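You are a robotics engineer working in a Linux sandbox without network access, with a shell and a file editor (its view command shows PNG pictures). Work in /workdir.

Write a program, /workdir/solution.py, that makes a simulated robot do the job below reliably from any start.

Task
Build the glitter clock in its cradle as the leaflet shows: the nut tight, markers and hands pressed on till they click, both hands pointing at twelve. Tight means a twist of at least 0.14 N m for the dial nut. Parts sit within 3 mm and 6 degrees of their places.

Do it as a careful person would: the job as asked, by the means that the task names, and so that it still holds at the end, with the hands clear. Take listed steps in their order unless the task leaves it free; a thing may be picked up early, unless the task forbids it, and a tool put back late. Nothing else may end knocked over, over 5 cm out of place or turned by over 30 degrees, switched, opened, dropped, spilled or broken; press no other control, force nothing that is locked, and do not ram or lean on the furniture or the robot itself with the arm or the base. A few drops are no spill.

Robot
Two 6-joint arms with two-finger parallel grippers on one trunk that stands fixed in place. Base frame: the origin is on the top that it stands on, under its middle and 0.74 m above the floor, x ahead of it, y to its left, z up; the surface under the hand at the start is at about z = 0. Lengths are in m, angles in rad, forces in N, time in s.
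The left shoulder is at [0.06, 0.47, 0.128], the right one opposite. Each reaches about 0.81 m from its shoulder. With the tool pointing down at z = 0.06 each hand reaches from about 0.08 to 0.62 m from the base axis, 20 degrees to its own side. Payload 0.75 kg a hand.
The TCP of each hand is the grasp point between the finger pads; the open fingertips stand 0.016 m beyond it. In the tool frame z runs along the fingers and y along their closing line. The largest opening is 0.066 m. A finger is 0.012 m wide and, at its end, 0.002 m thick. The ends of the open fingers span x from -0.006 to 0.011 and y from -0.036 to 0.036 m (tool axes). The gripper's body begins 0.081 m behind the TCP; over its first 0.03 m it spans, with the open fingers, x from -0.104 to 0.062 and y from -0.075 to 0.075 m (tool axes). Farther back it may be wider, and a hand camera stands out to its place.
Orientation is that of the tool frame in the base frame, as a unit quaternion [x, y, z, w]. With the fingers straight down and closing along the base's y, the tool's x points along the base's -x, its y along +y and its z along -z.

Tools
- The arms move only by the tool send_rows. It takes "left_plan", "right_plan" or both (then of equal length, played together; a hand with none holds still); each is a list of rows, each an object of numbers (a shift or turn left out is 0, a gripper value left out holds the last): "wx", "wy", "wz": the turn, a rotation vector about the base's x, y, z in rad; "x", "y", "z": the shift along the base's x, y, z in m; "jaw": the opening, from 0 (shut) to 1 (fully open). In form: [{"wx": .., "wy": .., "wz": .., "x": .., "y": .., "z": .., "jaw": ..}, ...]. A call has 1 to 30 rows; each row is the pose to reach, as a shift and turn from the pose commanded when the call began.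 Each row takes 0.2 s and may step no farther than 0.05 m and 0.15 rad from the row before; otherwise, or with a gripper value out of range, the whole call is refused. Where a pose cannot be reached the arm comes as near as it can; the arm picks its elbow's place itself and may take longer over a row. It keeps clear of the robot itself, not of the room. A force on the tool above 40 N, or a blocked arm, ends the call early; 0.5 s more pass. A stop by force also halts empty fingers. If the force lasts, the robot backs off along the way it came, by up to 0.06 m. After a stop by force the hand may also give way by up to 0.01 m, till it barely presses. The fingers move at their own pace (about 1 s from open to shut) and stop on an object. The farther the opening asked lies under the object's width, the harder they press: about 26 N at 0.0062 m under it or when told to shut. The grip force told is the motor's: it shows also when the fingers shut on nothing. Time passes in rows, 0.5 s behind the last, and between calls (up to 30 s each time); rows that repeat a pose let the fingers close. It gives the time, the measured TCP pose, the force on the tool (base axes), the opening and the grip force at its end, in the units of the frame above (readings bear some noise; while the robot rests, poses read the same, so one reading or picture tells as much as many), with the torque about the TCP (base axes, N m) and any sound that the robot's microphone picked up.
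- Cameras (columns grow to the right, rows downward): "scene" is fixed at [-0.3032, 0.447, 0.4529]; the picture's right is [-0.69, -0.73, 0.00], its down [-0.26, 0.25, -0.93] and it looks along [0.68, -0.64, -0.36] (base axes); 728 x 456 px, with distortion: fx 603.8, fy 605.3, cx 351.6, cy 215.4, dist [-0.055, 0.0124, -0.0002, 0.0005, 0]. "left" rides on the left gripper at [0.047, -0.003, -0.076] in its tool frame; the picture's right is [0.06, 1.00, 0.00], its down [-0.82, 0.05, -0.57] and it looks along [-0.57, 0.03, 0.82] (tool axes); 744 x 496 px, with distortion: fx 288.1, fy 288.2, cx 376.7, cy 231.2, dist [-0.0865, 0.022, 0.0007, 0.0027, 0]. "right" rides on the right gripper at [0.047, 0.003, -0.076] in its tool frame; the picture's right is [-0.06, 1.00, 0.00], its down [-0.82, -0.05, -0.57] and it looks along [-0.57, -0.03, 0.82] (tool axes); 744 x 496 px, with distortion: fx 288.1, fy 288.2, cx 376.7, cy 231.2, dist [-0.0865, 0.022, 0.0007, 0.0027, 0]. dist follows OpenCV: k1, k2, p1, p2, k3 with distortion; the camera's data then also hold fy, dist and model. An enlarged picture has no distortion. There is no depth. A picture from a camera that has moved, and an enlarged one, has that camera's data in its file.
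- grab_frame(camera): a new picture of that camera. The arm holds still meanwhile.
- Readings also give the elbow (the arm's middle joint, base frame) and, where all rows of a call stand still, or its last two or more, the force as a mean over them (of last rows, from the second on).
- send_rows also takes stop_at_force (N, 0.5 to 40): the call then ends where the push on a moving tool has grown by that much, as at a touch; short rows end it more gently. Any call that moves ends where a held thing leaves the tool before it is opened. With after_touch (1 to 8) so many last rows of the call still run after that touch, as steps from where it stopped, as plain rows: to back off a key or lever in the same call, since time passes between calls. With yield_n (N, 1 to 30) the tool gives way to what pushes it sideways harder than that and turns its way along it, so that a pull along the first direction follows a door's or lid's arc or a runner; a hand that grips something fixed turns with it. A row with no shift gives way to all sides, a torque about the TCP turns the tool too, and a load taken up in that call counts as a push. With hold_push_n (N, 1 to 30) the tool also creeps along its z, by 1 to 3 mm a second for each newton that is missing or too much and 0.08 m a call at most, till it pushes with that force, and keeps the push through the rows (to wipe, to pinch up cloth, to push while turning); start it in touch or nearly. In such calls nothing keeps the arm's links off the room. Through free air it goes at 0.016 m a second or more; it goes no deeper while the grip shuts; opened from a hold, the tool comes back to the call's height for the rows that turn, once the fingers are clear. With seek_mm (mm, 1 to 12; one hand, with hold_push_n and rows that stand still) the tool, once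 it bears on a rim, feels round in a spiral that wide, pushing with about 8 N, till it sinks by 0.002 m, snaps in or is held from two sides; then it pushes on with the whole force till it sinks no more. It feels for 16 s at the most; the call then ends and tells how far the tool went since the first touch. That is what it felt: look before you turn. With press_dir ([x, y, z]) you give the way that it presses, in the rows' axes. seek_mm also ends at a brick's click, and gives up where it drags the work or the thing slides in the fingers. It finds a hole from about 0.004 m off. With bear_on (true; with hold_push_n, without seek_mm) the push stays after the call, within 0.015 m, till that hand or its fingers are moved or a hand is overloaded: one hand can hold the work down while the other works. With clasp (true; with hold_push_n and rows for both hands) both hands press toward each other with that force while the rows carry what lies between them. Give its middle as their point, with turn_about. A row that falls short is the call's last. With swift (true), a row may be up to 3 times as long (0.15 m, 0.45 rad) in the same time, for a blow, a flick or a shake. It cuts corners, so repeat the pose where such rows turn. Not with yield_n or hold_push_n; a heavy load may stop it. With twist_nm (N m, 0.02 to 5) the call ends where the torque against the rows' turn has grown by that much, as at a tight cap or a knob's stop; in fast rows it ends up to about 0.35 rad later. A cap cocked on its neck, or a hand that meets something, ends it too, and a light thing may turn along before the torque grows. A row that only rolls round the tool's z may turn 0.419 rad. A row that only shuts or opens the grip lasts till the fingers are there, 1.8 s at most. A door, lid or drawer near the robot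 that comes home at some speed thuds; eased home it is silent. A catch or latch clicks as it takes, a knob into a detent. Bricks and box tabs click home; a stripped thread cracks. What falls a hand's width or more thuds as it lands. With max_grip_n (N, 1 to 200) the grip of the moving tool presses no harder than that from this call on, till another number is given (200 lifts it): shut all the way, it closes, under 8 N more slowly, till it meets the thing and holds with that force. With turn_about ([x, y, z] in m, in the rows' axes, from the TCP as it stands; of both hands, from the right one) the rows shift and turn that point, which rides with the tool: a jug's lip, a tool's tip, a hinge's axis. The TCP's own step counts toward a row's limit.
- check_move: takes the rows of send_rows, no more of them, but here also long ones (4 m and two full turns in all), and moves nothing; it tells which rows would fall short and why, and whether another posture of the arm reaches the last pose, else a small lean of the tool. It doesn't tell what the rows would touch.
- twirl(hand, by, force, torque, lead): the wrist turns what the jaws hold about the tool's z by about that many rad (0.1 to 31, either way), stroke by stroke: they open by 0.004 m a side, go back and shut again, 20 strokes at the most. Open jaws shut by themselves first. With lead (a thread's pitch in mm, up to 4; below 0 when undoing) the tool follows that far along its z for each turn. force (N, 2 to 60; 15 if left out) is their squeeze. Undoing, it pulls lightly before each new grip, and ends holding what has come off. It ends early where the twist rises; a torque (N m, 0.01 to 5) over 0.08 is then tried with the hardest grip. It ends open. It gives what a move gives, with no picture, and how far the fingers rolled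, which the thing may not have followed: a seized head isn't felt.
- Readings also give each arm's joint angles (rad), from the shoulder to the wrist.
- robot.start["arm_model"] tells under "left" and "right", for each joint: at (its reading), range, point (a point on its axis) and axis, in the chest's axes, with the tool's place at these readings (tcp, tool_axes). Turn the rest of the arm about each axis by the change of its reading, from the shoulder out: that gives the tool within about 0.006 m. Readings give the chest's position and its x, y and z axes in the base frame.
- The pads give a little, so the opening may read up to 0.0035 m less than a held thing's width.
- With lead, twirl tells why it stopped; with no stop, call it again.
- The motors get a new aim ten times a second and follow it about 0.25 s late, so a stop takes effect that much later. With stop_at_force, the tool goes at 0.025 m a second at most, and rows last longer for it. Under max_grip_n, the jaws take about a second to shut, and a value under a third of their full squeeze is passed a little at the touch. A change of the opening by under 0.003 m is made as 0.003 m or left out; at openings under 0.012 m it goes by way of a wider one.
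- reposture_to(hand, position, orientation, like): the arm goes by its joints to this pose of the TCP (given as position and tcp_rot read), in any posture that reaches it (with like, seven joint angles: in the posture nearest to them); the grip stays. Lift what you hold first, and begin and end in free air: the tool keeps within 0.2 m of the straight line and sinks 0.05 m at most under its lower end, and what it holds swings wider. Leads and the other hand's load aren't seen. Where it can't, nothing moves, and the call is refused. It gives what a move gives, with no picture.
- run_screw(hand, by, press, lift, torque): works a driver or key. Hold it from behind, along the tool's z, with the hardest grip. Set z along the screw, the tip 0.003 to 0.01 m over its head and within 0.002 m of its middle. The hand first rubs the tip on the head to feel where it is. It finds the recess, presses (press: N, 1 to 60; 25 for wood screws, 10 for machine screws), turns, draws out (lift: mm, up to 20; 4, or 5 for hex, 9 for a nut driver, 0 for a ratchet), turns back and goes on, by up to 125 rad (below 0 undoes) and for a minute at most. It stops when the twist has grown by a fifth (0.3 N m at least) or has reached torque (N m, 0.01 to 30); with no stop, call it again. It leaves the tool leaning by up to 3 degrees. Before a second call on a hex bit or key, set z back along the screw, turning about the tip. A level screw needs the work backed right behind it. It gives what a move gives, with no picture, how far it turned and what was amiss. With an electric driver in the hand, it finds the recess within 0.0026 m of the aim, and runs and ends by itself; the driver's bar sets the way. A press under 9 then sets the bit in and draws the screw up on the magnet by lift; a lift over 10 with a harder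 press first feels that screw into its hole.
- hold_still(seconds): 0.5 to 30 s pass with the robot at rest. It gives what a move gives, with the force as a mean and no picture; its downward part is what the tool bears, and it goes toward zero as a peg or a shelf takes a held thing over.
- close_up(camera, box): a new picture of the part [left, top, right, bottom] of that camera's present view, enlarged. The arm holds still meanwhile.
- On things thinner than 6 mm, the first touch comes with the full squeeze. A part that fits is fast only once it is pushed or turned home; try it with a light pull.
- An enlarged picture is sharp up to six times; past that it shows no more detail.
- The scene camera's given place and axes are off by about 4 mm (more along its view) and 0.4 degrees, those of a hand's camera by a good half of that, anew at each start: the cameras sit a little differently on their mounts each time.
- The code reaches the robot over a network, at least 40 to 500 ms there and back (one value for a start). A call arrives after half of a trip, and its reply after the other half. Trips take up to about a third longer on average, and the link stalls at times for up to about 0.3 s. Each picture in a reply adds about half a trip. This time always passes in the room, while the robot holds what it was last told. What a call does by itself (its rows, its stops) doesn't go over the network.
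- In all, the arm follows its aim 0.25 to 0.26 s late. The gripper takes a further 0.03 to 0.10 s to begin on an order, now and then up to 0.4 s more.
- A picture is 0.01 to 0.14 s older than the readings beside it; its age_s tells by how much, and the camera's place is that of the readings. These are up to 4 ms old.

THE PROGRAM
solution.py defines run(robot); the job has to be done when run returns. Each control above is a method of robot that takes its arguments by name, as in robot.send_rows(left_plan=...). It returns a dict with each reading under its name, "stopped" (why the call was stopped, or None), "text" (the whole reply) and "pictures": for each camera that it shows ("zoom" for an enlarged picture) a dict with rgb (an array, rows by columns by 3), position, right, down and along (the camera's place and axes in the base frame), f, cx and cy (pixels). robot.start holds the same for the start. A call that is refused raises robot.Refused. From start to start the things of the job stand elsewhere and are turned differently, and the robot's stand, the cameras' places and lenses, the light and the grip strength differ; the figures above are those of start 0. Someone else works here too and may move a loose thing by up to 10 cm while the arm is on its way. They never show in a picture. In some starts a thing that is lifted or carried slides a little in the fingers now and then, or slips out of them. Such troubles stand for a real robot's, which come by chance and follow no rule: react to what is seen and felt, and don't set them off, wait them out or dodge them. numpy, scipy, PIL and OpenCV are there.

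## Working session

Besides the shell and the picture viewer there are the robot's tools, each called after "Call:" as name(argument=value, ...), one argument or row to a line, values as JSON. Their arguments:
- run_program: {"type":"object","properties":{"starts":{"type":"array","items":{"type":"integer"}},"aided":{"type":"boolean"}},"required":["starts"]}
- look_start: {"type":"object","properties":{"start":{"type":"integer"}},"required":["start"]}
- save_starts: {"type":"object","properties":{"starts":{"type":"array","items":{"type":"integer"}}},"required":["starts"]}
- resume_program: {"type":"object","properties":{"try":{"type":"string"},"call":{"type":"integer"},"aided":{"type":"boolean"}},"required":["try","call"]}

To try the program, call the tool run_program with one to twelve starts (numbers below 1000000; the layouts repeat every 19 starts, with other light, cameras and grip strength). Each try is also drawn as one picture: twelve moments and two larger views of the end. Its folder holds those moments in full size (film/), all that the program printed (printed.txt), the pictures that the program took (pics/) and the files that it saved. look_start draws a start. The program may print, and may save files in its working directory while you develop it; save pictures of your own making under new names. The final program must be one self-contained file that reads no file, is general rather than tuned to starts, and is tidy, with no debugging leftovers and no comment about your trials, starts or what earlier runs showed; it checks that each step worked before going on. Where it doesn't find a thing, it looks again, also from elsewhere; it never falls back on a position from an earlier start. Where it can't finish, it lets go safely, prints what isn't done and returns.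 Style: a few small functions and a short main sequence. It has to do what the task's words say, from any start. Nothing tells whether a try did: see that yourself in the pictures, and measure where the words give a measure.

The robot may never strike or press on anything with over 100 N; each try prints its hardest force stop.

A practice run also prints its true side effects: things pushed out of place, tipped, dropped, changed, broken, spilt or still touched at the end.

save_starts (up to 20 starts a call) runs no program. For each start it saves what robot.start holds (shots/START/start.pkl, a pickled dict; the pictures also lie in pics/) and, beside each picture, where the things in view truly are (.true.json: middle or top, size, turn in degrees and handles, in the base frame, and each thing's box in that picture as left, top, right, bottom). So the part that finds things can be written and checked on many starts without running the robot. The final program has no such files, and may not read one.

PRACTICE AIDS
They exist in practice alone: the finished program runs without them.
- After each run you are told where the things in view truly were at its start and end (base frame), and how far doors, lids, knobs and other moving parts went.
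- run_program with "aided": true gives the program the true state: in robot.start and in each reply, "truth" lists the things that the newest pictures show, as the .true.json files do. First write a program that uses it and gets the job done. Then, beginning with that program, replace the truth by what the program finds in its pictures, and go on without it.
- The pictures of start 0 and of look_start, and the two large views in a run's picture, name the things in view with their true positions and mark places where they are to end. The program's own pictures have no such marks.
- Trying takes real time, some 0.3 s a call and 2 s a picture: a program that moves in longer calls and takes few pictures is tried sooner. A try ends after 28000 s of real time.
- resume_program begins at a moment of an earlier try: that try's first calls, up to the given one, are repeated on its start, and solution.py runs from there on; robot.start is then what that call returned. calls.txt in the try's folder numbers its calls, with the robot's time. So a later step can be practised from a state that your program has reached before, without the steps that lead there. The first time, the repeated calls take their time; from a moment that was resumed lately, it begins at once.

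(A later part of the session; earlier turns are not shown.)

View /tmp/m1.png

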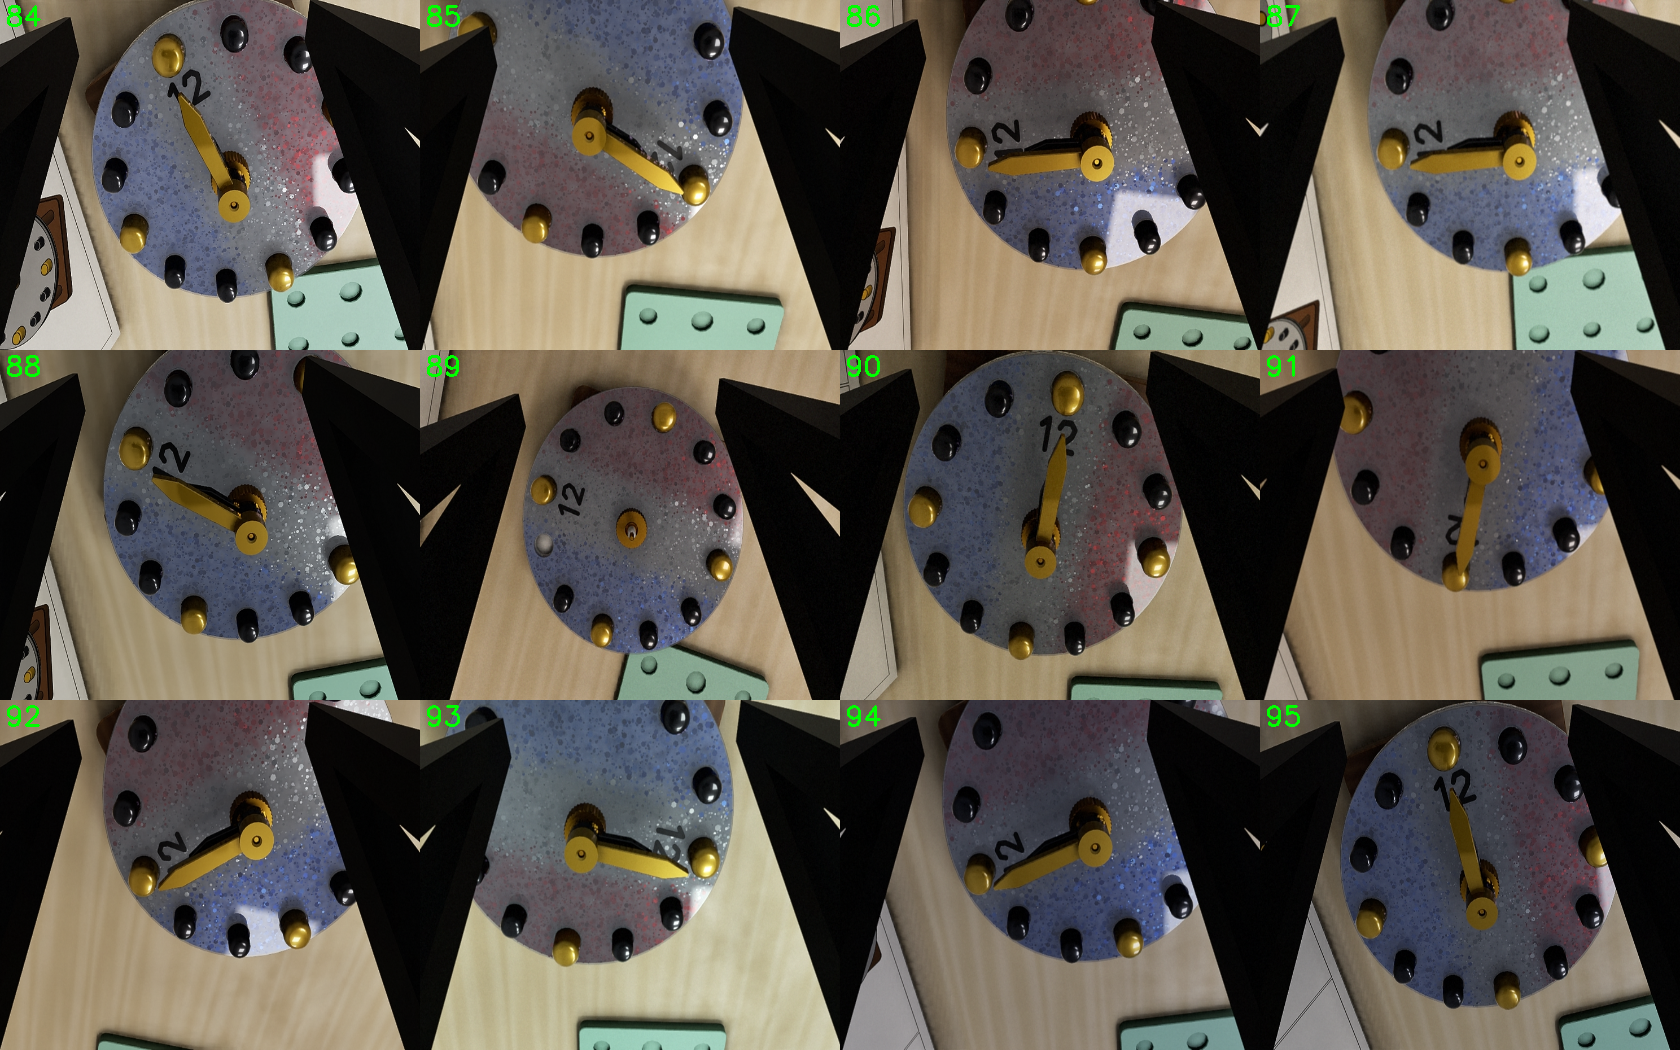

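```bash
cd /workdir/dev; (python3 meas.py 074 > /tmp/meas074.txt 2>&1 &); cat src/e_survey.py src/d_scene.py
```

```text
from d_scene import *  # DEV


# ---------------------------------------------------------------- looking round and calibrating

# Where the hands look round from: bearing (degrees) and distance from the shoulder, height, pitch (degrees).
LOOKOUTS = {"right": [(-10, 0.3, 0.26, 0), (-10, 0.24, 0.2, -15), (40, 0.24, 0.2, -15), (70, 0.24, 0.2, -15),
                      (50, 0.3, 0.26, 0), (50, 0.5, 0.26, 15), (60, 0.45, 0.26, 0), (70, 0.5, 0.26, 15)],
            "left": [(-75, 0.3, 0.25, -10), (-65, 0.36, 0.25, -10), (-45, 0.4, 0.25, 0)]}
PARKING = {"right": (25, 0.27, 0.26, 0), "left": (-5, 0.26, 0.24, 0)}
# Distance, and in degrees the line of sight's yaw, its slant and how far below the picture's middle it lies.
CALIBRATION_VIEWS = [(0.26, 0, 10, 10), (0.36, 0, 30, 0), (0.25, 0, 50, 15), (0.3, -70, 20, 15), (0.2, -140, 30, 5),
                     (0.2, -40, 45, 10), (0.18, 0, 5, 15), (0.2, 40, 45, 10), (0.22, 70, 25, 10), (0.2, 140, 30, 5),
                     (0.3, -25, 50, 0), (0.3, 25, 50, 0), (0.24, 0, 45, -10), (0.4, 0, 45, 15), (0.22, -20, 55, 20),
                     (0.22, 20, 55, 20), (0.35, -30, 45, 20), (0.35, 30, 45, 20)]
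LOOSELY = (15, 15, 10, 4, 4, 10)


def station(arm, bearing, distance, height, pitch):
    place = arm.shoulder * (1, 1, 0) + (distance * np.cos(bearing * DEG), distance * np.sin(bearing * DEG), height)
    return pose(place) @ downward(bearing * DEG, pitch * DEG)


def park(arm):
    parking = station(arm, *PARKING[arm.side])
    if norm(arm.tool[:3, 3] - parking[:3, 3]) > 0.04:
        arm.travel(parking)


def look_round(arm):
    """Wide pictures of the whole table, each time from slightly different places."""
    pictures, shift = [], np.array([(0, 0, 0, 0), (7, 0.01, 0.01, 2), (3, -0.02, 0.03, -4)])[arm.rounds % 3]
    arm.rounds += 1
    for lookout in LOOKOUTS[arm.side]:
        arm.travel(station(arm, *lookout + shift), None if arm.load else FULL_OPENING)
        pictures.append(arm.picture())
    if arm.calibrated:
        return pictures
    arm.tint = table_tint([picture.data for picture in pictures])
    return [arm.develop(picture.data) for picture in pictures]


def adjust(arm, landmark, fits, freedom):
    """Find the arm's errors, and the landmark's place, that explain these fits; tells how far off each stays."""
    joints = np.array([fit.pictures[0].joints for fit in fits])
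    seen = np.array([inv(fit.pictures[0].camera) @ fit.pose for fit in fits])
    noise = inv([fit.information + np.eye(6) for fit in fits]) + np.diag(np.repeat([0.2 * MM, 0.0007], 3) ** 2)
    weights, start = inv(np.linalg.cholesky(noise)), landmark.pose
    spread = np.r_[ERROR_SPREAD, freedom, freedom, 10 * freedom]

    def placed(values):
        return start @ pose((*values[21:23], 0)) @ spin(2, values[23])

    def misfit(values):
        gaps = to_vector(inv(arm.true_camera(joints, values[:21]) @ seen) @ placed(values))
        return np.r_[(weights @ gaps[..., None]).ravel(), values / spread]

    result = least_squares(misfit, np.r_[arm.errors, 0, 0, 0], x_scale=spread, loss="soft_l1", f_scale=3, ftol=1e-4)
    arm.errors, landmark.pose = result.x[:21], placed(result.x)
    return np.sqrt(np.mean(result.fun[:-24].reshape(-1, 6) ** 2, 1))


def calibrate(arm, landmark):
    """Learn what the arm's readings miss by looking at one thing from many sides."""
    shape, fits = landmark.shape, []
    asides, shares = np.meshgrid(np.arange(-45, 46, 15), (1, 0.75, 0.5))
    for distance, yaw, slant, drop in CALIBRATION_VIEWS:
        top = landmark.place + (0, 0, shape.height)
        tool = arm.view(top, distance, (yaw + asides) * DEG, slant * shares * DEG, drop * DEG,
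                        (asides / 30) ** 2 + 3 * (1 - shares), least=0.03)
        if tool is None or len(fits) == 10:
            continue
        arm.travel(tool, margin=0.03)
        picture = arm.picture(top, shape.radius + 0.025)
        guesses = [guess for fit in spot(picture, shape, landmark.place[2]) for guess in fit.pose @ turns(2)
                   if abs(heading(inv(landmark.pose) @ guess)) < 0.25]
        fit = best_fit([picture], shape, [landmark.pose] + guesses, LOOSELY, (12, 6, 3, 1.5, 1), 320)
        log("  view", np.round(to_vector(inv(landmark.pose) @ fit.pose) * 1e3, 1), round(fit.match, 2))  # DEV
        if fit.match > 0.3:
            fits.append(fit)
            misfits = adjust(arm, landmark, fits, 0.02)
            log("   adjust", np.round(misfits, 1))  # DEV
            if misfits.max() > 2.5:
                del fits[misfits.argmax()]
                adjust(arm, landmark, fits, 0.02)
    if len(fits) < 6:
        raise Trouble(f"the {arm.side} arm's views of the {shape.name} do not agree")
    arm.calibrated = True
    return [fit.pictures[0] for fit in fits]


def learn_dial(arm, dial, pictures):
    """Learn the dial's glitter pattern, and with it refine the arm's errors."""
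    for count in (1, len(pictures)):
        pictures, DIAL.pattern = [arm.develop(picture.data) for picture in pictures], None
        dial.pose = Fit(pictures, DIAL, dial.pose, (2, 2, 0.01, 0.01, 0.01, 2), (2, 1, 0.7), 320).pose
        DIAL.pattern = learn_pattern(pictures[:count], dial.pose)
        adjust(arm, dial, [Fit([picture], DIAL, dial.pose, LOOSELY, (3, 1)) for picture in pictures], 0.01)
from c_arm import *  # DEV


# ---------------------------------------------------------------- what stands on the table

class Thing:
    """Something in the scene: `sure` once it was seen from close by, `fitted` once it is part of the clock."""

    def __init__(self, shape, frame, seen_from=None):
        self.shape, self.pose, self.seen_from = shape, frame, seen_from
        self.sure, self.fitted, self.askew, self.setbacks, self.turned = False, False, False, 0, 0

    @property
    def place(self):
        return self.pose[:3, 3]

    @property
    def middle(self):
        return (self.pose @ pose(self.shape.middle))[:3, 3]

    def solids(self, margin=0.0):
        return [moved(self.pose, solid + margin * np.sign(solid - solid.mean(0))) for solid in self.shape.bulk]


TRUNK = Shape("trunk", black, [lathe((75, 0), (75, 110)), lathe((55, 0), (55, 700))])
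ARM_BASE = Shape("arm base", black, [lathe((105, 0), (105, 25)), lathe((70, 0), (70, 150))])
STAND = Shape("stand", brown, [lathe((45, 0), (45, 45))])
BIG = [TRAY, CRADLE, MOVEMENT, DIAL]
MAP_STEP, MAP_CORNER, MAP_SIZE = 0.005, np.array([-0.3, -0.9]), (240, 340)
GROUND = np.stack([*np.meshgrid(*[MAP_CORNER[i] + MAP_STEP * np.arange(MAP_SIZE[i]) for i in (0, 1)], indexing="ij"),
                   np.zeros(MAP_SIZE)], -1)


def distance_map(blocked):
    return cv2.distanceTransform((~blocked).astype(np.uint8), cv2.DIST_L2, 5) * MAP_STEP


def look_up(ground_map, points):
    cells = np.clip(np.round((points[..., :2] - MAP_CORNER) / MAP_STEP), 0, np.array(MAP_SIZE) - 1).astype(int)
    return ground_map[cells[..., 0], cells[..., 1]]


def tidied(mask, holes, specks):
    closed = cv2.morphologyEx(mask.astype(np.uint8), cv2.MORPH_CLOSE, np.ones((holes, holes)))
    return cv2.morphologyEx(closed, cv2.MORPH_OPEN, np.ones((specks, specks))) > 0


class Scene:
    """The known things, maps of the distance to the walls and leaflet and to cloth, and a lost part's material."""

    def __init__(self):
        self.stand = Thing(STAND, pose((0, 0, -1)))
        self.fixed = [self.stand, Thing(TRUNK, pose())] + [Thing(ARM_BASE, pose((0.06, y, 0))) for y in (-0.47, 0.47)]
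        self.things, self.missing = [], None
        self.room = self.cloth = np.ones(MAP_SIZE)

    def the(self, shape):
        return next((thing for thing in self.things if thing.shape is shape), None)

    def built_in(self, shape):
        return next((thing for thing in self.things if thing.shape is shape and thing.fitted), None)

    def loose(self):
        return [thing for thing in self.things if thing.shape not in BIG and not thing.fitted]

    def move(self, thing, frame):
        """Note a thing's new pose; the parts of the clock move together, and by less than an eighth of a turn."""
        if thing.fitted:
            frame = min(frame @ turns(4), key=lambda each: abs(heading(inv(thing.pose) @ each)))
        change = frame @ inv(thing.pose)
        for other in self.things:
            if other is thing or other.fitted and thing.fitted:
                other.pose = change @ other.pose

    def level(self, place):
        """The height of what a small thing rests on at this place."""
        for shape, top in ((DIAL, FACE), (TRAY, 5 * MM)):
            thing = self.the(shape)
            if thing and shape.distance(moved(inv(thing.pose), np.array([[*place[:2], thing.place[2]]])))[0] < 0:
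                return thing.place[2] + top
        return 0.0

    def table_in(self, picture):
        """Which pixels of a picture are clear of the walls and the leaflet."""
        pixels = np.stack(np.meshgrid(*[np.arange(2, length, 4) for length in picture.size]), -1)
        free = look_up(self.room, picture.on_level(pixels, 0)).reshape(pixels.shape[:2]) > 0.008
        return cv2.resize(free.astype(np.uint8), tuple(picture.size)) > 0

    def room_gap(self, points):
        leaning = points - points[..., 2:] * (0.3, 0, 0)
        return look_up(self.room, leaning).min(-1)

    def gap(self, points, ignore=()):
        """The least distance from each set of points to anything."""
        gaps = np.minimum(points[..., 2], outside(look_up(self.cloth, points) - MAP_STEP, points[..., 2] - 0.045))
        gaps = np.minimum(gaps.min(-1), self.room_gap(points) - MAP_STEP)
        low, high = points.reshape(-1, 3).min(0), points.reshape(-1, 3).max(0)
        for thing in self.fixed + self.things:
            extent = (thing.shape.radius + 0.05,) * 2 + (0.1,)
            if thing not in ignore and (thing.place > low - extent).all() and (thing.place < high + extent).all():
                gaps = np.minimum(gaps, thing.shape.distance(moved(inv(thing.pose), points)).min(-1))
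        return gaps

    def chart(self, pictures, dial):
        """Make the maps from wide pictures: the walls and the leaflet are paler than the table."""
        total, weight, cloth = np.zeros((3, *MAP_SIZE))
        for picture in map(copy.copy, pictures):
            picture.hide(dial.solids(0.015))
            pixels = picture.project(GROUND)
            shown = picture.shows(pixels) & ((GROUND - picture.camera[:3, 3]) @ picture.camera[:3, 2] > 0.1)
            colours = picture.sample(pixels)
            share = shown * picture.likeness(plain, colours)
            total, weight = total + share * picture.likeness(paleness, colours), weight + share
            cloth += shown * (picture.likeness(navy, colours) - 2 * share)
        sums = [cv2.GaussianBlur(layer, (0, 0), 1) + 1e-4 * cv2.GaussianBlur(layer, (0, 0), 12) for layer in (total, weight)]
        shade = sums[0] / (sums[1] + 1e-12)
        x, y = GROUND[..., 0], GROUND[..., 1]
        table = np.median(shade[(abs(x - 0.35) < 0.1) & (abs(y + 0.25) < 0.3)])
        tall = tidied((shade > table + 0.055) & ((x > 0.35) & (y < 0.1) | (x > 0.6) | (x > 0.25) & (y < -0.55)), 3, 13)
        tall = np.logical_or.accumulate(tall | tall[int((0.3 - MAP_CORNER[0]) / MAP_STEP)])
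        self.room = distance_map(tall) - distance_map(~tall)
        self.cloth = distance_map(tidied(tidied((cloth > 0.3) & (x > 0.1) & (y > 0), 1, 5), 25, 1))


# ---------------------------------------------------------------- recognising the large things

def best_fit(pictures, shape, guesses, slack, reaches, count=160):
    return max((Fit(pictures, shape, guess, slack, reaches, count) for guess in guesses), key=lambda fit: fit.match)


def twelve_direction(picture, middle):
    """The dial's yaw from its colours: it is blue at nine and red at three."""
    points = middle + MM * np.array([(x, y, 0) for x in range(-55, 56, 5) for y in range(-55, 56, 5)
                                     if np.hypot(x, y) < 55])
    pixels = picture.project(points)
    redness = picture.likeness(lambda red, blue, light: red - blue / 2, picture.sample(pixels[None]))[0]
    shown = picture.shows(pixels)
    slope = np.linalg.lstsq(np.c_[points[:, :2], np.ones(len(points))][shown], redness[shown], rcond=None)[0]
    return np.arctan2(slope[1], slope[0])


def wall_contrast(picture, frame):
    """How much brighter the wall round the cradle's pocket and notch is than the shade on its two sides."""
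    x, y = np.meshgrid(np.arange(-45, 46), np.arange(-45, 52))
    block, pocket, notch = (np.maximum(abs(x) - width / 2, abs(y - middle) - length / 2)
                            for width, length, middle in ((73, 83, 5), (57.5, 57.5, 0), (19, 40, 19)))
    beside = np.maximum(block, -np.minimum(pocket, notch))
    light = np.log(picture.sample(picture.project(moved(frame, MM * np.dstack([x, y, 35 + 0 * x]))))[..., 0] + 10)
    return light[abs(beside + 2) < 1.5].mean() - light[abs(beside - 1.5) < 1.1].mean()


def spot(picture, shape, level, tilt=0):
    """Fits for all that looks like this large thing in a picture, at about this level and tilt."""
    sides, leans = shape.size[:2], [turn @ spin(0, tilt) @ inv(turn) for turn in turns(6 if tilt else 1)]
    top = level + shape.solids[0][:, 2].max()
    for blob in blobs(picture, shape.material, top, 0.6 * sides.min(), 9):
        if blob.width < 0.75 * sides.min() or blob.length > 1.25 * sides.max() + 0.025:
            continue
        if shape is DIAL:
            blob.middle = cv2.minEnclosingCircle(blob.edge / np.float32(MM))[0] * np.array(MM)
            yaws = twelve_direction(picture, np.array([*blob.middle, top])) + np.array([0, -12, 12]) * DEG
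        else:
            yaws = blob.direction + np.arange(1, 5, 2 if shape is TRAY else 1) * np.pi / 2
        yield best_fit([picture], shape, [pose((*blob.middle, level)) @ lean @ spin(2, yaw) for lean in leans for yaw in yaws],
                       (15, 15, 10, 4, 4, 15), (12,) * (3 if tilt else 1) + (6, 3), 240)
```

```bash
cd /workdir/dev; cat src/f_parts.py
```

```text
from e_survey import *  # DEV


# ---------------------------------------------------------------- finding the parts

CHANCE = np.random.default_rng(1)


def look_at(arm, target, distance, yaw, slant):
    """Bring the hand's camera as near to this view of the target as the arm allows."""
    asides, slants = np.arange(-90, 91, 15)[:, None, None], np.array([0, -12, 12, 24])[:, None]
    for factor in (1, 1.3, 1.8):
        tool = arm.view(target, distance * factor, yaw + asides * DEG, (slant + slants) * DEG,
                        np.array([8, 20]) * DEG, (asides / 30) ** 2 + (slants / 12) ** 2 + np.array([0, 0.7]), 0.025)
        if tool is not None:
            return arm.travel(tool, FULL_OPENING)
    raise Trouble(f"the {arm.side} hand cannot get a view")


def in_plain_view(picture, thing):
    sight = thing.middle - picture.camera[:3, 3]
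    pixels = picture.project(np.vstack(thing.solids(4 * MM)))
    return norm(sight[:2]) < -1.15 * sight[2] and norm(sight) < 0.5 and picture.shows(pixels).all()


def still_there(picture, thing):
    points = moved(thing.pose, thing.shape.solids[0] * 0.6 + thing.shape.solids[0].mean(0) * 0.4)
    return picture.likeness(thing.shape.material, picture.sample(picture.project(points)[None])).mean() > 0.15


def unknown(material, length, width):
    return Shape("unknown", material, [slab(length / MM, width / MM, 0.45 * width / MM, (0, 16))])


def sightings(scene, picture):
    """A box round each gold or black patch that is of the size of a small part, or may be a piece of a lost one."""
    dial = scene.the(DIAL)
    face = dial.place + (0, 0, FACE)
    for material, level in itertools.product((gold, black), [0] + [face[2]] * dial.fitted):
        colour, neck = (gold, 1) if material is gold else (jet if level else black, 5)
        for blob in blobs(picture, colour, level + 8 * MM, 7 * MM, neck):
            place = np.array([*blob.middle, level])
            on_dial = norm(picture.on_level(picture.project(place + (0, 0, 8 * MM)), face[2]) - face) < DIAL.radius
            in_the_open = min(look_up(scene.room, place), look_up(scene.cloth, place)) > 0.004 and -0.03 < place[0] < 0.66
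            piece = material is scene.missing and blob.width > 6 * MM and norm((place - face)[:2]) < 0.14
            sized = (piece or blob.whole and blob.width > 9 * MM) and blob.width < 0.032 and blob.length < 0.075
            socket = colour is jet and picture.likeness(jet, blob.colours).mean() < 0.55
            if sized and in_the_open and on_dial == (level > 0) and not socket:
                yield Thing(unknown(material, blob.length, blob.width), pose(place) @ spin(2, blob.direction), picture.camera[:3, 3])


def overlap(thing, other):
    return (thing.shape.material is other.shape.material
            and thing.shape.distance(moved(inv(thing.pose), other.middle[None]))[0] < 5 * MM)


def spot_best(scene, pictures, shape, level):
    """The best fit for a large thing; a fallen dial may lie on the table or on its stand, or lean on something."""
    dial, restings, pictures = scene.the(DIAL), [(level, 0)], [copy.copy(picture) for picture in pictures]
    for picture in pictures:
        if shape is MOVEMENT:
            picture.hide([solid for thing in (*scene.fixed, dial) for solid in thing.solids()])
        if shape is DIAL:
            picture.clear = picture.clear & scene.table_in(picture)
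    if shape is DIAL and dial and dial.askew:
        restings += [(0, 0), (STAND.height, 0), (0.032, 22 * DEG)]
    fits = [fit for picture in pictures for resting in restings for fit in spot(picture, shape, *resting)
            if fit.match > 0.45 and look_up(scene.room, fit.pose[:3, 3]) > 0.02]
    return max(fits, key=lambda fit: fit.support * fit.match, default=None)


def notice(scene, picture):
    """Bring the scene up to date with a wide picture; tells which small things in it are not settled yet."""
    dial, movement = scene.the(DIAL), scene.the(MOVEMENT)
    for thing in map(scene.the, (TRAY, DIAL) if dial.fitted else BIG):
        fit = spot_best(scene, [picture], thing.shape, thing.place[2])
        if (fit and norm((fit.pose[:3, 3] - thing.place) * (1, 1, thing.askew)) > 0.015 + 0.3 * max(0.7 - fit.match, 0)
                and fit.support > 40 + Fit([picture], thing.shape, thing.pose, LOOSELY, (5, 3), 240).support):
            log("  MOVED", thing.shape.name, thing.place * 1e3, fit.pose[:3, 3] * 1e3, fit.match, fit.support)  # DEV
            thing.sure, thing.askew = False, thing.askew and thing is dial
            scene.move(thing, fit.pose if thing.askew else levelled(fit.pose, thing.place[2]))
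    picture = copy.copy(picture)
    picture.hide([solid for thing in (*scene.fixed, scene.the(CRADLE), movement)
                  for solid in thing.solids(-14 * MM if thing.shape is TRUNK else 3 * MM)], dial.solids())
    picture.hide([moved(dial.pose, NUMERAL), *movement.solids(3 * MM)[-2:]]
                 + [solid for thing in scene.things if thing.fitted and thing.shape not in BIG for solid in thing.solids(3 * MM)])
    for thing in scene.loose():
        if in_plain_view(picture, thing) and not (thing.sure and still_there(picture, thing)):
            scene.things.remove(thing)
    fresh = [new for new in sightings(scene, picture) if not any(old.sure and overlap(old, new) for old in scene.loose())]
    scene.things += [new for new in fresh if not any(overlap(old, new) for old in scene.loose())]
    return fresh


def likelihood(pictures, shape, frame):
    """How well each picture on its own shows this shape at about this pose, roughly and in detail."""
    rough = [Fit([picture], shape, frame, (1.5, 1.5, 1.5, 3, 3, 3), (2.5, 1.5, 1.5), 80) for picture in pictures]
    fine = [Fit(fit.pictures, shape, fit.pose, (1, 1, 1, 3, 3, 3), (1, 0.5, 0.4)) for fit in rough]
    return np.mean([fit.match for fit in rough + fine])


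def guesses_for(shape, seen, level):
    """Poses in which a part would cover the patch that was seen; glare may have hidden either end of a hand."""
    count = 8 if shape in (*LYING, ON_RIM) else 2 if shape.kind in HANDS else 1
    spare = (shape.size[1] - seen.shape.size[0]) / 2
    for turn in turns(count):
        frame = pose((*seen.middle[:2], level)) @ spin(2, heading(seen.pose) + np.pi / 2) @ turn
        rays = moved(frame, np.vstack(shape.solids)) - seen.seen_from
        patch = moved(inv(seen.pose), seen.seen_from + rays * (seen.middle - seen.seen_from)[2] / rays[:, 2:])
        frame = pose(-seen.pose[:3, :2] @ (patch.max(0) + patch.min(0))[:2] / 2) @ frame
        yield from frame @ pose([(0, spare, 0), (0, -spare, 0)] if shape.kind in HANDS and spare > 3 * MM else [(0, 0, 0)])


def recognise(pictures, seen, level):
    """The part and pose that explain best what these close pictures show of a thing, and how well.

    A clock hand that does not clearly lie flat may be propped up on something, overturned or on its edge.
    """
    def consider(shape, slack, doubt=0.0, props=(pose(),)):
        guesses = [guess @ prop for each in seen[-3:] for guess in guesses_for(shape, each, level) for prop in props]
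        best = best_fit(pictures, shape, guesses, slack, (6, 4, 2.5, 1.5, 1), 80).pose
        return [(likelihood(pictures, shape, frame) - doubt, shape, frame)
                for frame in [best] + [best @ spin(2, np.pi)] * (shape in LYING)]

    flat, propped = (5, 5, 3 if level > 0.01 else 1.5, 10 if level else 1, 1, 25), (5, 5, 8, 15, 6, 25)
    found = [entry for shape in ROUND + HANDS + [POCKETED] * int(0 < level < 0.01) + LYING + [ON_RIM]
             if shape.material is seen[0].shape.material for entry in consider(shape, flat)]
    for hand in [shape for match, shape, _ in found if shape in HANDS and 0.15 < match < 0.7]:
        found += consider(hand, propped, 0.05, [pose((0, 0, 7 * MM)) @ spin(0, -10 * DEG), spin(0, 12 * DEG)])
        found += [entry for shape in TOPPLED if shape.kind is hand for entry in consider(shape, flat, 0.05)]
    log("   recognise", [(entry[1].name, float(round(entry[0], 2))) for entry in found])  # DEV
    return max(found, key=lambda entry: entry[0])


def examine(arm, thing):
    """Look at a small thing from close by and from several sides, to settle what it is and how it lies."""
    def look(yaw):
        look_at(arm, target, 0.2, yaw, 30)
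        near = [other for other in notice(scene, arm.picture())
                if other.shape.material is material and norm(other.middle - target) < 0.03]
        seen.extend(sorted(near, key=lambda other: norm(other.middle - target))[:1])
        latest = (seen or [thing])[-1]
        pictures.append(arm.picture(latest.middle, latest.shape.size.max() / 2 + 0.014))
        return latest.middle

    scene, pictures, material, aside = arm.scene, [], thing.shape.material, CHANCE.uniform(-10, 10)
    seen = [copy.copy(thing)] * (thing.shape.name == "unknown" and thing.seen_from is not None)
    target, thing.sure, from_afar = thing.middle, False, len(seen)
    thing.setbacks += 0.1
    for yaw in (aside - 55, aside + 55):
        target = look(yaw * DEG)
    if seen:
        match, shape, frame = recognise(pictures, seen, scene.level(target))
        if shape in LYING:
            look(wrapped(2 * (heading(frame) - arm.bearing(target))) / 2)
            match, shape, frame = recognise(pictures, seen, scene.level(target))
        if match < 0.35:
            shape, frame = unknown(material, 0.02, 0.02), levelled(pose(target), frame[2, 3])
        thing.shape, thing.pose = shape, frame
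        fitted = any(other.fitted and other.shape not in BIG and overlap(other, thing) for other in scene.things)
        thing.sure = (match >= 0.35 or len(seen) > from_afar) and not fitted
        log("  examined", thing.shape.name, np.round(thing.middle * 1e3, 1), round(heading(thing.pose) / DEG), round(match, 2))  # DEV
    stale = [other for other in scene.loose() if not other.sure and any(overlap(other, each) for each in (thing, *seen))]
    scene.things = [other for other in scene.things if other not in (thing, *stale)] + [thing] * thing.sure


def trace(arm, movement):
    """Find a fallen movement: if it lies aslant, by its gold shaft amid black; if it has tumbled over, by its body."""
    spots = movement.place * (1, 1, 0) + MM * np.moveaxis(np.mgrid[-100:101:2, -100:101:2, 16:70:2], 0, -1).reshape(101, -1, 3)
    pictures, votes = [], 0
    for yaw in CHANCE.uniform(-10, 10) + np.array([-75, 0, 75]):
        look_at(arm, movement.middle, 0.24, yaw * DEG, 25)
        picture = arm.picture(movement.middle, 0.11)
        pixels, scale = picture.project(spots), picture.pixels_per_metre(movement.middle)
        dark, body = (cv2.GaussianBlur(picture.likeness(each) * picture.clear, (0, 0), 12 * MM * scale) for each in (black, jet))
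        layers = np.dstack([dark * cv2.GaussianBlur(picture.likeness(gold), (0, 0), 2 * MM * scale), body])
        votes = votes + np.log(0.02 + cv2.remap(layers, pixels.astype(np.float32), None, cv2.INTER_LINEAR))
        pictures.append(picture)
    shaft, body = spots.reshape(-1, 3)[votes.reshape(-1, 2).argmax(0)]
    aslant = pose(shaft) @ np.array([pose(), *(turns(6) @ spin(0, 20 * DEG))])[:, None] @ turns(16) @ pose((0, 0, -0.02))
    attitudes = turns(16)[:, None, None] @ spin(0, np.array([90, 133]) * DEG)[:, None] @ turns(4) @ pose((0, 0, -0.008))
    guesses = np.vstack([aslant.reshape(-1, 4, 4), (pose((*body[:2], 0.028)) @ attitudes).reshape(-1, 4, 4)])
    for keep, shift, reaches in ((24, 8, (14, 10, 6, 3)), (8, 8, (14, 10, 6, 3)), (4, 3, (8, 5, 3, 2)), (1, 3, (5, 3, 2, 1.5))):
        fits = sorted((Fit(pictures, MOVEMENT, guess, (shift, shift, shift, 12, 12, 15), reaches, 100) for guess in guesses),
                      key=lambda fit: -fit.match)
        guesses = [fit.pose for fit in fits[:keep]]
    log("  traced", to_vector(fits[0].pose) * 1e3, round(fits[0].match, 2))  # DEV
    movement.sure = fits[0].match > 0.23
    movement.pose = fits[0].pose if movement.sure else levelled(arm.scene.the(CRADLE).pose, 0)
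    return movement.sure


def measure(arm, thing):
    """Look at the cradle, the movement or the dial from two sides, and settle its pose; tells if it is there."""
    shape, pictures = thing.shape, []
    if thing.askew and shape is MOVEMENT:
        return trace(arm, thing)
    for yaw in (-55 * DEG, 55 * DEG):
        look_at(arm, thing.middle, shape.radius + 0.14, yaw, 15)
        wide = arm.picture()
        fit = spot_best(arm.scene, [wide], shape, thing.place[2]) or Fit([wide], shape, thing.pose, LOOSELY, (8, 5, 3))
        if fit.match < 0.45:
            return False
        if norm(fit.pose[:2, 3] - thing.place[:2]) > 0.006:
            pictures = []
        arm.scene.move(thing, fit.pose if thing.askew else levelled(fit.pose, thing.place[2]))
        notice(arm.scene, wide)
        pictures.append(arm.picture(thing.middle, shape.radius + 0.02))
    guesses = [thing.pose @ spin(2, turn * np.pi / 2) for turn in range(1 if shape is DIAL else 4)]
    fit = best_fit(pictures, shape, guesses, (10, 10, 1, 0.5, 0.5, 10), (8, 4, 2, 1), 300)
    arm.scene.move(thing, fit.pose)
    thing.sure = fit.match > 0.4
    if shape is CRADLE and not thing.fitted:
        thing.pose = max((fit.pose @ spin(2, turn * np.pi / 2) for turn in range(4)),
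                         key=lambda frame: sum(wall_contrast(picture, frame) for picture in pictures))
    log("  measured", shape.name, np.round(thing.place * 1e3, 1), round(heading(thing.pose) / DEG, 1), round(fit.match, 2))  # DEV
    return thing.sure


def black_lump(scene, pictures, near):
    """Where these wide pictures show something black of the movement's size, in any attitude; else the place given."""
    votes = np.zeros(MAP_SIZE)
    for picture in map(copy.copy, pictures):
        picture.hide([solid for thing in scene.fixed for solid in thing.solids()], scene.the(DIAL).solids())
        pixels = picture.project(GROUND + (0, 0, 0.025))
        shown = picture.shows(pixels) & ((GROUND - picture.camera[:3, 3]) @ picture.camera[:3, 2] > 0.1)
        votes += shown * (2 * picture.likeness(jet, picture.sample(pixels)) - 1)
    in_the_open = (np.minimum(scene.room, scene.cloth) > 0.015) & (GROUND[..., 0] > 0)
    scores = cv2.GaussianBlur(np.clip(np.where(in_the_open, votes, -1), -1, 2), (0, 0), 2.5) - 3 * norm(GROUND - near, axis=-1)
    log("  lump", GROUND.reshape(-1, 3)[scores.argmax()] * 1e3, scores.max())  # DEV
    return GROUND.reshape(-1, 3)[scores.argmax()] if scores.max() > 0.1 else near


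def search(arm):
    """Look round once more, and give what could not be made out before another chance."""
    scene, movement, pictures = arm.scene, arm.scene.the(MOVEMENT), look_round(arm)
    for thing in scene.loose():
        thing.sure &= thing.shape.name != "unknown"
    for picture in pictures:
        notice(scene, picture)
    if movement.askew and not movement.sure:
        movement.pose = pose(black_lump(scene, pictures, movement.place))


def locate(arm, shape):
    """The cradle, the movement or the dial, with its pose settled."""
    thing = arm.scene.the(shape)
    if not thing.sure and not measure(arm, thing):
        thing.askew = shape is not CRADLE and not thing.fitted
        raise Trouble(f"the {shape.name} cannot be made out")
    return thing


def find(arm, kind):
    """The handiest loose part of this kind, seen from close by, or None; what lies on the dial comes first."""
    def unlikeliness(thing):
        sides = np.sort(thing.shape.size[:2]) - np.sort(kind.size[:2])
        size = 0 if thing.shape.kind is kind else norm(np.maximum(np.abs(sides - (0, 4 * MM)) - (2 * MM, 6 * MM), 0))
        return (norm(thing.place - arm.shoulder) + 30 * size + thing.setbacks
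                - 0.5 * (thing.shape.kind is kind) - 1.5 * (thing.place[2] > 0.03))

    for _ in range(20):
        thing = min((thing for thing in arm.scene.loose() if thing.shape.material is kind.material
                     and (thing.shape.kind is kind or not thing.sure)), key=unlikeliness, default=None)
        if thing is None or thing.sure:
            return thing
        examine(arm, thing)


def comb(arm, kind):
    """Find a lost part on or beside the clock, where only a piece of it may show."""
    scene, known = arm.scene, list(arm.scene.things)
    try:
        scene.missing = kind.material
        for yaw in CHANCE.uniform(-20, 20) + np.array([-70, 0, 70]):
            look_at(arm, scene.the(DIAL).middle, 0.24, yaw * DEG, 25)
            notice(scene, arm.picture())
        return find(arm, kind)
    finally:
        scene.missing, scene.things = None, [thing for thing in scene.things if thing in known or thing.shape.name != "unknown"]
```

```bash
cd /workdir/dev; cat src/h_job.py; cat /workdir/runs/074_start89/printed.txt; ls /workdir/runs/074_start89/pics | tail -80 | tr '\n' ' '
```

```text
from g_skills import *  # DEV


# ---------------------------------------------------------------- fetching parts with both arms

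PITCHES = range(-50, 51, 10)


def work_with(arm):
    """Get the other arm out of the way; the helping arm is calibrated on the tray when it is first needed."""
    park(arm.partner)
    if not arm.calibrated:
        arm.errors, tray = 0 * arm.errors, copy.copy(arm.scene.the(TRAY))
        look_round(arm)
        calibrate(arm, tray)
        offset = (arm.scene.the(TRAY).place - tray.place)[:2]
        log("  offset", offset * 1e3)  # DEV
        arm.errors[:2] += offset * (norm(offset) < 0.05)


def best_move(arm, builder, thing):
    """The best plan for putting a part where the builder can take it well; if need be, it stays on its side."""
    plans, kind = [], thing.shape.kind
    for shape in [kind] + [thing.shape] * (thing.shape in TOPPLED):
        goals, costs = free_places(arm, builder, thing, shape)
        handles = [None] + [HUB] * (shape in HANDS + OVERTURNED and shape is thing.shape)
        for handle in [SHAFT if thing.pose[2, 2] > 0.6 else EDGE] if kind is MOVEMENT else handles:
            plans.append(plan(arm, thing, goals, costs + 3 * (arm is not builder), PITCHES, handle))
    return min(filter(None, plans), key=lambda move: move.cost, default=None)


def bring_nearer(builder, thing):
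    """Move a part with the arm that can do so more easily."""
    arm, move, other = builder, best_move(builder, builder, thing), best_move(builder.partner, builder, thing)
    if other and not (move and move.cost < other.cost):
        arm = builder.partner
        work_with(arm)
        (measure if thing.shape in BIG else examine)(arm, thing)
        move, thing.sure = thing.sure and thing.shape.kind in GRIPS and best_move(arm, builder, thing), False
    if move:
        take(arm, thing, move.grasp)
        return set_down(arm, move.grasp, move.goal)
    thing.setbacks, thing.sure = thing.setbacks + 1, False
    if thing.setbacks > 2:
        raise Trouble(f"the {thing.shape.name} cannot be gripped")


def fetch(arm, kind, base, seats):
    """Take a part of this kind in a grasp that suits one of its seats on the base; tells which."""
    for _ in range(8):
        work_with(arm)
        thing = locate(arm, kind) if kind in BIG else find(arm, kind) or comb(arm, kind)
        if thing is None:
            raise Trouble(f"no {kind.name} is to be seen")
        ready = thing.shape not in TOPPLED and (kind is DIAL or not thing.askew)
        move = ready and plan(arm, thing, base.pose @ seats, 0, (-10, 0, 10), base=base)
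        if move:
            take(arm, thing, move.grasp)
            return inv(base.pose) @ move.goal
        bring_nearer(arm, thing)
    raise Trouble(f"the {kind.name} cannot be brought within reach")


# ---------------------------------------------------------------- the steps of the leaflet

POCKET_FLOOR, DIAL_SEAT = 29.3 * MM, 12.7 * MM


def survey(arm):
    """Find the things on the table, and calibrate the arm on the dial."""
    def discover(shape, level):
        fit = spot_best(scene, pictures, shape, level)
        if fit is None:
            raise Trouble(f"the {shape.name} is not to be seen")
        log("  discovered", shape.name, to_vector(fit.pose) * 1e3, round(fit.match, 2))  # DEV
        scene.things.append(Thing(shape, levelled(fit.pose, level)))
        return scene.things[-1]

    scene, arm.errors, arm.calibrated, DIAL.pattern = arm.scene, 0 * arm.errors, False, None
    scene.things.clear()
    park(arm.partner)
    pictures = look_round(arm)
    dial = discover(DIAL, STAND.height)
    scene.chart(pictures, dial)
    learn_dial(arm, dial, calibrate(arm, dial))
    pictures = [arm.develop(picture.data) for picture in pictures]
    scene.chart(pictures, dial)
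    for shape in (CRADLE, MOVEMENT, TRAY):
        discover(shape, 0)
    for picture in pictures:
        notice(scene, picture)


def inspect(arm, thing):
    """The pose that a part which was just put down truly has."""
    pictures = []
    for yaw in CHANCE.uniform(-10, 10) + np.array([-55, 55]):
        look_at(arm, thing.middle, thing.shape.radius + 0.12, yaw * DEG, 30)
        pictures.append(arm.picture(thing.middle + (0, 0, thing.shape.height), thing.shape.radius + 0.01))
    guesses = thing.pose @ turns(45 if thing.shape in HANDS else 1)
    fit = best_fit(pictures, thing.shape, guesses, (3, 3, 3, 5, 5, 5), (6, 4, 2, 1, 0.5))
    log("  inspected", thing.shape.name, np.round(difference(fit.pose, thing.pose) * 1e3, 1), round(fit.match, 2))  # DEV
    thing.pose, thing.sure = fit.pose, fit.match > 0.25
    return fit.pose


def is_at(thing, frame, shift, turn):
    miss = difference(thing.pose, frame)
    log("  is_at", thing.shape.name, np.round(miss * 1e3, 1))  # DEV
    return thing.sure and norm(miss[:2]) < shift and abs(miss[2]) < 2.5 * MM and norm(miss[3:]) < turn


def fit_movement(arm):
    cradle, movement = locate(arm, CRADLE), arm.scene.the(MOVEMENT)
    seat = fetch(arm, MOVEMENT, cradle, pose([(0, 0, POCKET_FLOOR)]))
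    carry(arm, cradle.pose @ seat, 0.04)
    for _ in range(3):
        aim(arm, cradle, seat, (0.03, 0.012))
        if tip_in(arm, cradle.pose @ seat):
            break
    let_go(arm)
    inspect(arm, movement)
    if not is_at(movement, cradle.pose @ seat, 8 * MM, 4 * DEG):
        movement.pose, movement.sure, movement.askew = levelled(movement.pose, 0), False, True
        raise Trouble("the movement does not lie in its pocket")
    cradle.pose, movement.pose = levelled(movement.pose, 0), levelled(movement.pose, POCKET_FLOOR)
    cradle.fitted = movement.fitted = True


def glimpse(arm, movement):
    """Hold the dial beside the movement, to see past it where that is."""
    aside = pose(-1.45 * inv(arm.hold)[:3, 3] * (1, 1, 0))
    tools = raised(movement.pose, DIAL_SEAT + 0.05) @ turns(12) @ aside @ inv(arm.hold)
    costs = arm.awkwardness(tools, arm.width) + wrapped(np.arange(12) * np.pi / 6) ** 2
    if np.isfinite(costs.min()):
        arm.travel(tools[costs.argmin()], step=0.025)
        look_at_load(arm)
        sight(arm, movement, movement.middle, 0.05)


def fit_dial(arm):
    scene = arm.scene
    movement, dial = scene.the(MOVEMENT), locate(arm, DIAL)
    if not movement.sure:
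        scene.the(CRADLE).sure = False
        movement.sure = locate(arm, CRADLE).sure
    if dial.place[2] > 0.03 and not dial.askew:
        scene.stand.pose = levelled(dial.pose, 0)
    seat = fetch(arm, DIAL, movement, pose([(0, 0, DIAL_SEAT)]))
    glimpse(arm, movement)
    goal = movement.pose @ seat
    carry(arm, goal, 0.05)
    for _ in range(3):
        for height in (0.04, 0.033, 0.025):
            look_at_load(arm)
            arm.settle(raised(goal, height) @ inv(arm.hold), 0.6 * MM, 6)
        if arm.lower(goal @ inv(arm.hold)) < 4 * MM:
            break
    let_go(arm)
    inspect(arm, dial)
    if not is_at(dial, goal, 4 * MM, 4 * DEG):
        dial.sure, dial.askew = False, True
        raise Trouble("the dial does not lie on the movement")
    dial.pose, dial.fitted = levelled(dial.pose, POCKET_FLOOR + DIAL_SEAT), True
    for thing in (movement, scene.the(CRADLE)):
        thing.pose[:2, 3] = dial.place[:2]


def start_nut(arm):
    dial, (rim, rest) = locate(arm, DIAL), SEATS[NUT]
    seat = fetch(arm, NUT, dial, pose((0, 0, rest * MM)) @ turns(24))
    nut = arm.load
    carry(arm, dial.pose @ seat, (rim - rest + 25) * MM)
    aim(arm, dial, seat, [(rim - rest + 20) * MM])
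    if not any(insert(arm, dial, seat, tries) > (rim - rest - 3) * MM for tries in range(6)):
        raise Trouble("the nut does not go down the shaft")
    let_go(arm)
    nut.pose, nut.fitted = raised(dial.pose, FACE), True


def tighten_nut(arm):
    tighten(arm, locate(arm, DIAL), arm.scene.built_in(NUT))


def fit_marker(arm, hour):
    dial, kind = locate(arm, DIAL), SMALL if hour % 3 else LARGE
    click_in(arm, dial, fetch(arm, kind, dial, pose(MM * np.r_[socket_place(hour), SEATS[kind][1]]) @ turns(24)))


def fit_hand(arm, kind):
    dial, seat = locate(arm, DIAL), pose((0, 0, SEATS[kind][1] * MM))
    if not arm.scene.built_in(kind):
        click_in(arm, dial, fetch(arm, kind, dial, seat[None]))
    hand = arm.scene.built_in(kind)
    error = heading(inv(dial.pose @ seat) @ inspect(arm, hand))
    log("  pointing", round(error / DEG, 1))  # DEV
    hand.pose = dial.pose @ seat @ spin(2, error * hand.sure)
    if not hand.sure or abs(error) > 6 * DEG:
        print(f"Not done: the {kind.name} has clicked, but is not seen to point at twelve")


STEPS = [("finding the parts", survey), ("the movement", fit_movement), ("the dial", fit_dial),
         ("putting on the nut", start_nut), ("tightening the nut", tighten_nut),
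         *[(f"the marker at {hour}", fit_marker, hour) for hour in (12, 3, 6, 9, 1, 2, 4, 5, 7, 8, 10, 11)],
         ("the hour hand", fit_hand, HOUR_HAND), ("the minute hand", fit_hand, MINUTE_HAND)]


# ---------------------------------------------------------------- the main sequence

def lift(arm):
    if arm.tool[2, 3] < 0.12:
        lifted = pose(np.outer((0.04, 0.03, 0.02, 0.01, 0), (0, 0, 1))) @ arm.tool
        arm.glide(lifted[arm.gap(arm.joints_for(lifted), arm.width).argmax()], step=0.006)


def put_aside(arm, builder):
    """Put the load on a free place in whatever attitude its grasp allows; the dial goes back on its stand."""
    thing = arm.load
    look_at_load(arm)
    places = [free_places(arm, builder, thing, shape) for shape in (thing.shape, *TOPPLED) if shape.kind is thing.shape]
    goals, costs = map(np.concatenate, zip(*places))
    if thing.shape is DIAL:
        goals, costs = raised(arm.scene.stand.pose, STAND.height) @ turns(12), 0
    costs = costs + sum(arm.awkwardness(raised(goals, height) @ inv(arm.hold), GRIPS[thing.shape][2] * MM)
                        for height in (3 * MM, 0.025))
    if not np.isfinite(costs).any():
        raise Trouble(f"there is no place to put the {thing.shape.name} down")
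    set_down(arm, inv(arm.hold), goals[costs.argmin()])


def recover(builder, thorough):
    """Lift the hands, look at the table afresh, and put down what is held; the dial is not carried about for that."""
    lift(builder)
    lift(builder.partner)
    if builder.scene.the(TRAY) is None:
        return
    builder.scene.the(DIAL).sure = False
    arm = builder.partner if builder.partner.load else builder
    work_with(arm)
    if arm.load and arm.load.shape is DIAL and not thorough:
        put_aside(arm, builder)
    search(arm)
    if arm.load:
        put_aside(arm, builder)
    elif thorough:
        work_with(builder.partner)
        search(builder.partner)
    work_with(builder)


def withdraw(builder):
    for arm in (builder.partner, builder):
        if arm.load:
            lift(arm)
            put_aside(arm, builder)
        park(arm)


def attempt(builder, name, step, *details):
    """Carry out a step, starting it afresh after trouble; tells whether it is done."""
    for count in range(9):
        try:
            if count:
                recover(builder, count % 3 == 2)
            log("STEP", name, count, "t", builder.robot.t, "call", builder.robot.n)  # DEV
            step(builder, *details)
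            return True
        except (Trouble, ValueError, cv2.error, builder.robot.Refused) as trouble:
            print(f"Trouble with {name}: {trouble}")
            isinstance(trouble, Trouble) or log(__import__("traceback").format_exc())  # DEV
            log("TROUBLE", name, trouble)  # DEV
    return False


def run(robot):
    scene = Scene()
    builder, helper = Arm(robot, "right", scene), Arm(robot, "left", scene)
    builder.partner, helper.partner = helper, builder
    for index, step in enumerate(STEPS):
        if not attempt(builder, *step):
            print("Not done:", ", ".join(name for name, *_ in STEPS[index:]))
            break
    attempt(builder, "clearing the hands", withdraw)
Trouble with the marker at 10: the small marker has slipped out of the fingers
Trouble with the marker at 11: no small marker is to be seen
Trouble with the marker at 11: no small marker is to be seen
Trouble with the marker at 11: no small marker is to be seen
Trouble with the marker at 11: no small marker is to be seen
Trouble with the marker at 11: no small marker is to be seen
Trouble with the marker at 11: no small marker is to be seen
Trouble with the marker at 11: no small marker is to be seen
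Trouble with the marker at 11: no small marker is to be seen
Trouble with the marker at 11: no small marker is to be seen
Not done: the marker at 11, the hour hand, the minute hand
918_zoom.json 918_zoom.png 921_right.json 921_right.png 922_zoom.json 922_zoom.png 926_right.json 926_right.png 927_zoom.json 927_zoom.png 930_right.json 930_right.png 932_right.json 932_right.png 934_right.json 934_right.png 936_right.json 936_right.png 938_right.json 938_right.png 940_right.json 940_right.png 942_right.json 942_right.png 944_right.json 944_right.png 946_right.json 946_right.png 947_zoom.json 947_zoom.png 949_right.json 949_right.png 950_zoom.json 950_zoom.png 952_right.json 952_right.png 954_right.json 954_right.png 956_right.json 956_right.png 958_right.json 958_right.png 959_zoom.json 959_zoom.png 961_right.json 961_right.png 962_zoom.json 962_zoom.png 966_right.json 966_right.png 968_right.json 968_right.png 971_right.json 971_right.png 973_right.json 973_right.png 975_right.json 975_right.png 977_right.json 977_right.png 979_right.json 979_right.png 981_right.json 981_right.png 984_left.json 984_left.png 986_left.json 986_left.png 988_left.json 988_left.png 991_right.json 991_right.png 992_zoom.json 992_zoom.png 994_right.json 994_right.png 995_zoom.json 995_zoom.png 998_right.json 998_right.png 
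```

```bash
cd /workdir/dev; ls /workdir/runs/074_start89/pics | grep left.png | tr '\n' ' '; cat u.py; python3 - <<'E'
from PIL import Image
d='/workdir/runs/074_start89/pics/'
ims=[Image.open(d+f'{n}_left.png').convert('RGB') for n in (984,986,988)]
import glob
print(glob.glob('/workdir/runs/074_start89/*'))
W=Image.new('RGB',(744*2,496*2))
for i,im in enumerate(ims): W.paste(im,((i%2)*744,(i//2)*496))
f=sorted(glob.glob('/workdir/runs/074_start89/film/*'))
print(f)
W.paste(Image.open(f[-1]).convert('RGB').resize((744,496)),(744,496))
W.save('/tmp/m2.png')
E
```

```text
000_left.png 1096_left.png 1098_left.png 1100_left.png 1248_left.png 1250_left.png 1252_left.png 754_left.png 756_left.png 758_left.png 790_left.png 793_left.png 796_left.png 984_left.png 986_left.png 988_left.png """offline: pictures of an unaided run, with the survey replayed"""
from o import *
import e_survey
class U:
    def __init__(s,name,quiet=True):
        s.dir=glob.glob(f'/workdir/runs/{name}*')[0]; s.F={int(os.path.basename(f).split('_')[0]):f for f in glob.glob(s.dir+'/pics/*.json') if 'true' not in f and '000_' not in f[-15:][:6] and 'left' not in f and 'scene' not in f}
        s.F.pop(0,None); ref=Run('066_start41'); a=s.arm=ref.arm(1); a.errors=0*a.errors; a.calibrated=False; a.rounds=0; a.shunned=[]; a.width=.066; DIAL.pattern=None
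        Q=sorted(s.F); b=builtins.log
        if quiet: builtins.log=lambda *x:None
        def picture(*x,**k):
            return s.pic(Q.pop(0))
        def view(*x,**k): return pose() if 'zoom' in s.F[Q[0]] else None
        a.picture,a.travel,a.view=picture,lambda *x,**k:None,view; a.partner=a; survey(a); builtins.log=b; s.scene=a.scene
    def pic(s,k,opening=.066):
        j=json.load(open(s.F[k])); j['rgb']=cv2.imread(s.F[k][:-5]+'.png')[:,:,::-1]; j['opening']=opening; return s.arm.develop(j)
['/workdir/runs/074_start89/film', '/workdir/runs/074_start89/calls.txt', '/workdir/runs/074_start89/solution.py', '/workdir/runs/074_start89/printed.txt', '/workdir/runs/074_start89/pics', '/workdir/runs/074_start89/film.png']
['/workdir/runs/074_start89/film/00_0s.png', '/workdir/runs/074_start89/film/01_56s.png', '/workdir/runs/074_start89/film/02_139s.png', '/workdir/runs/074_start89/film/03_228s.png', '/workdir/runs/074_start89/film/04_359s.png', '/workdir/runs/074_start89/film/05_556s.png', '/workdir/runs/074_start89/film/06_850s.png', '/workdir/runs/074_start89/film/07_1051s.png', '/workdir/runs/074_start89/film/08_1298s.png', '/workdir/runs/074_start89/film/09_1598s.png', '/workdir/runs/074_start89/film/10_2081s.png', '/workdir/runs/074_start89/film/11_2489s.png']
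```

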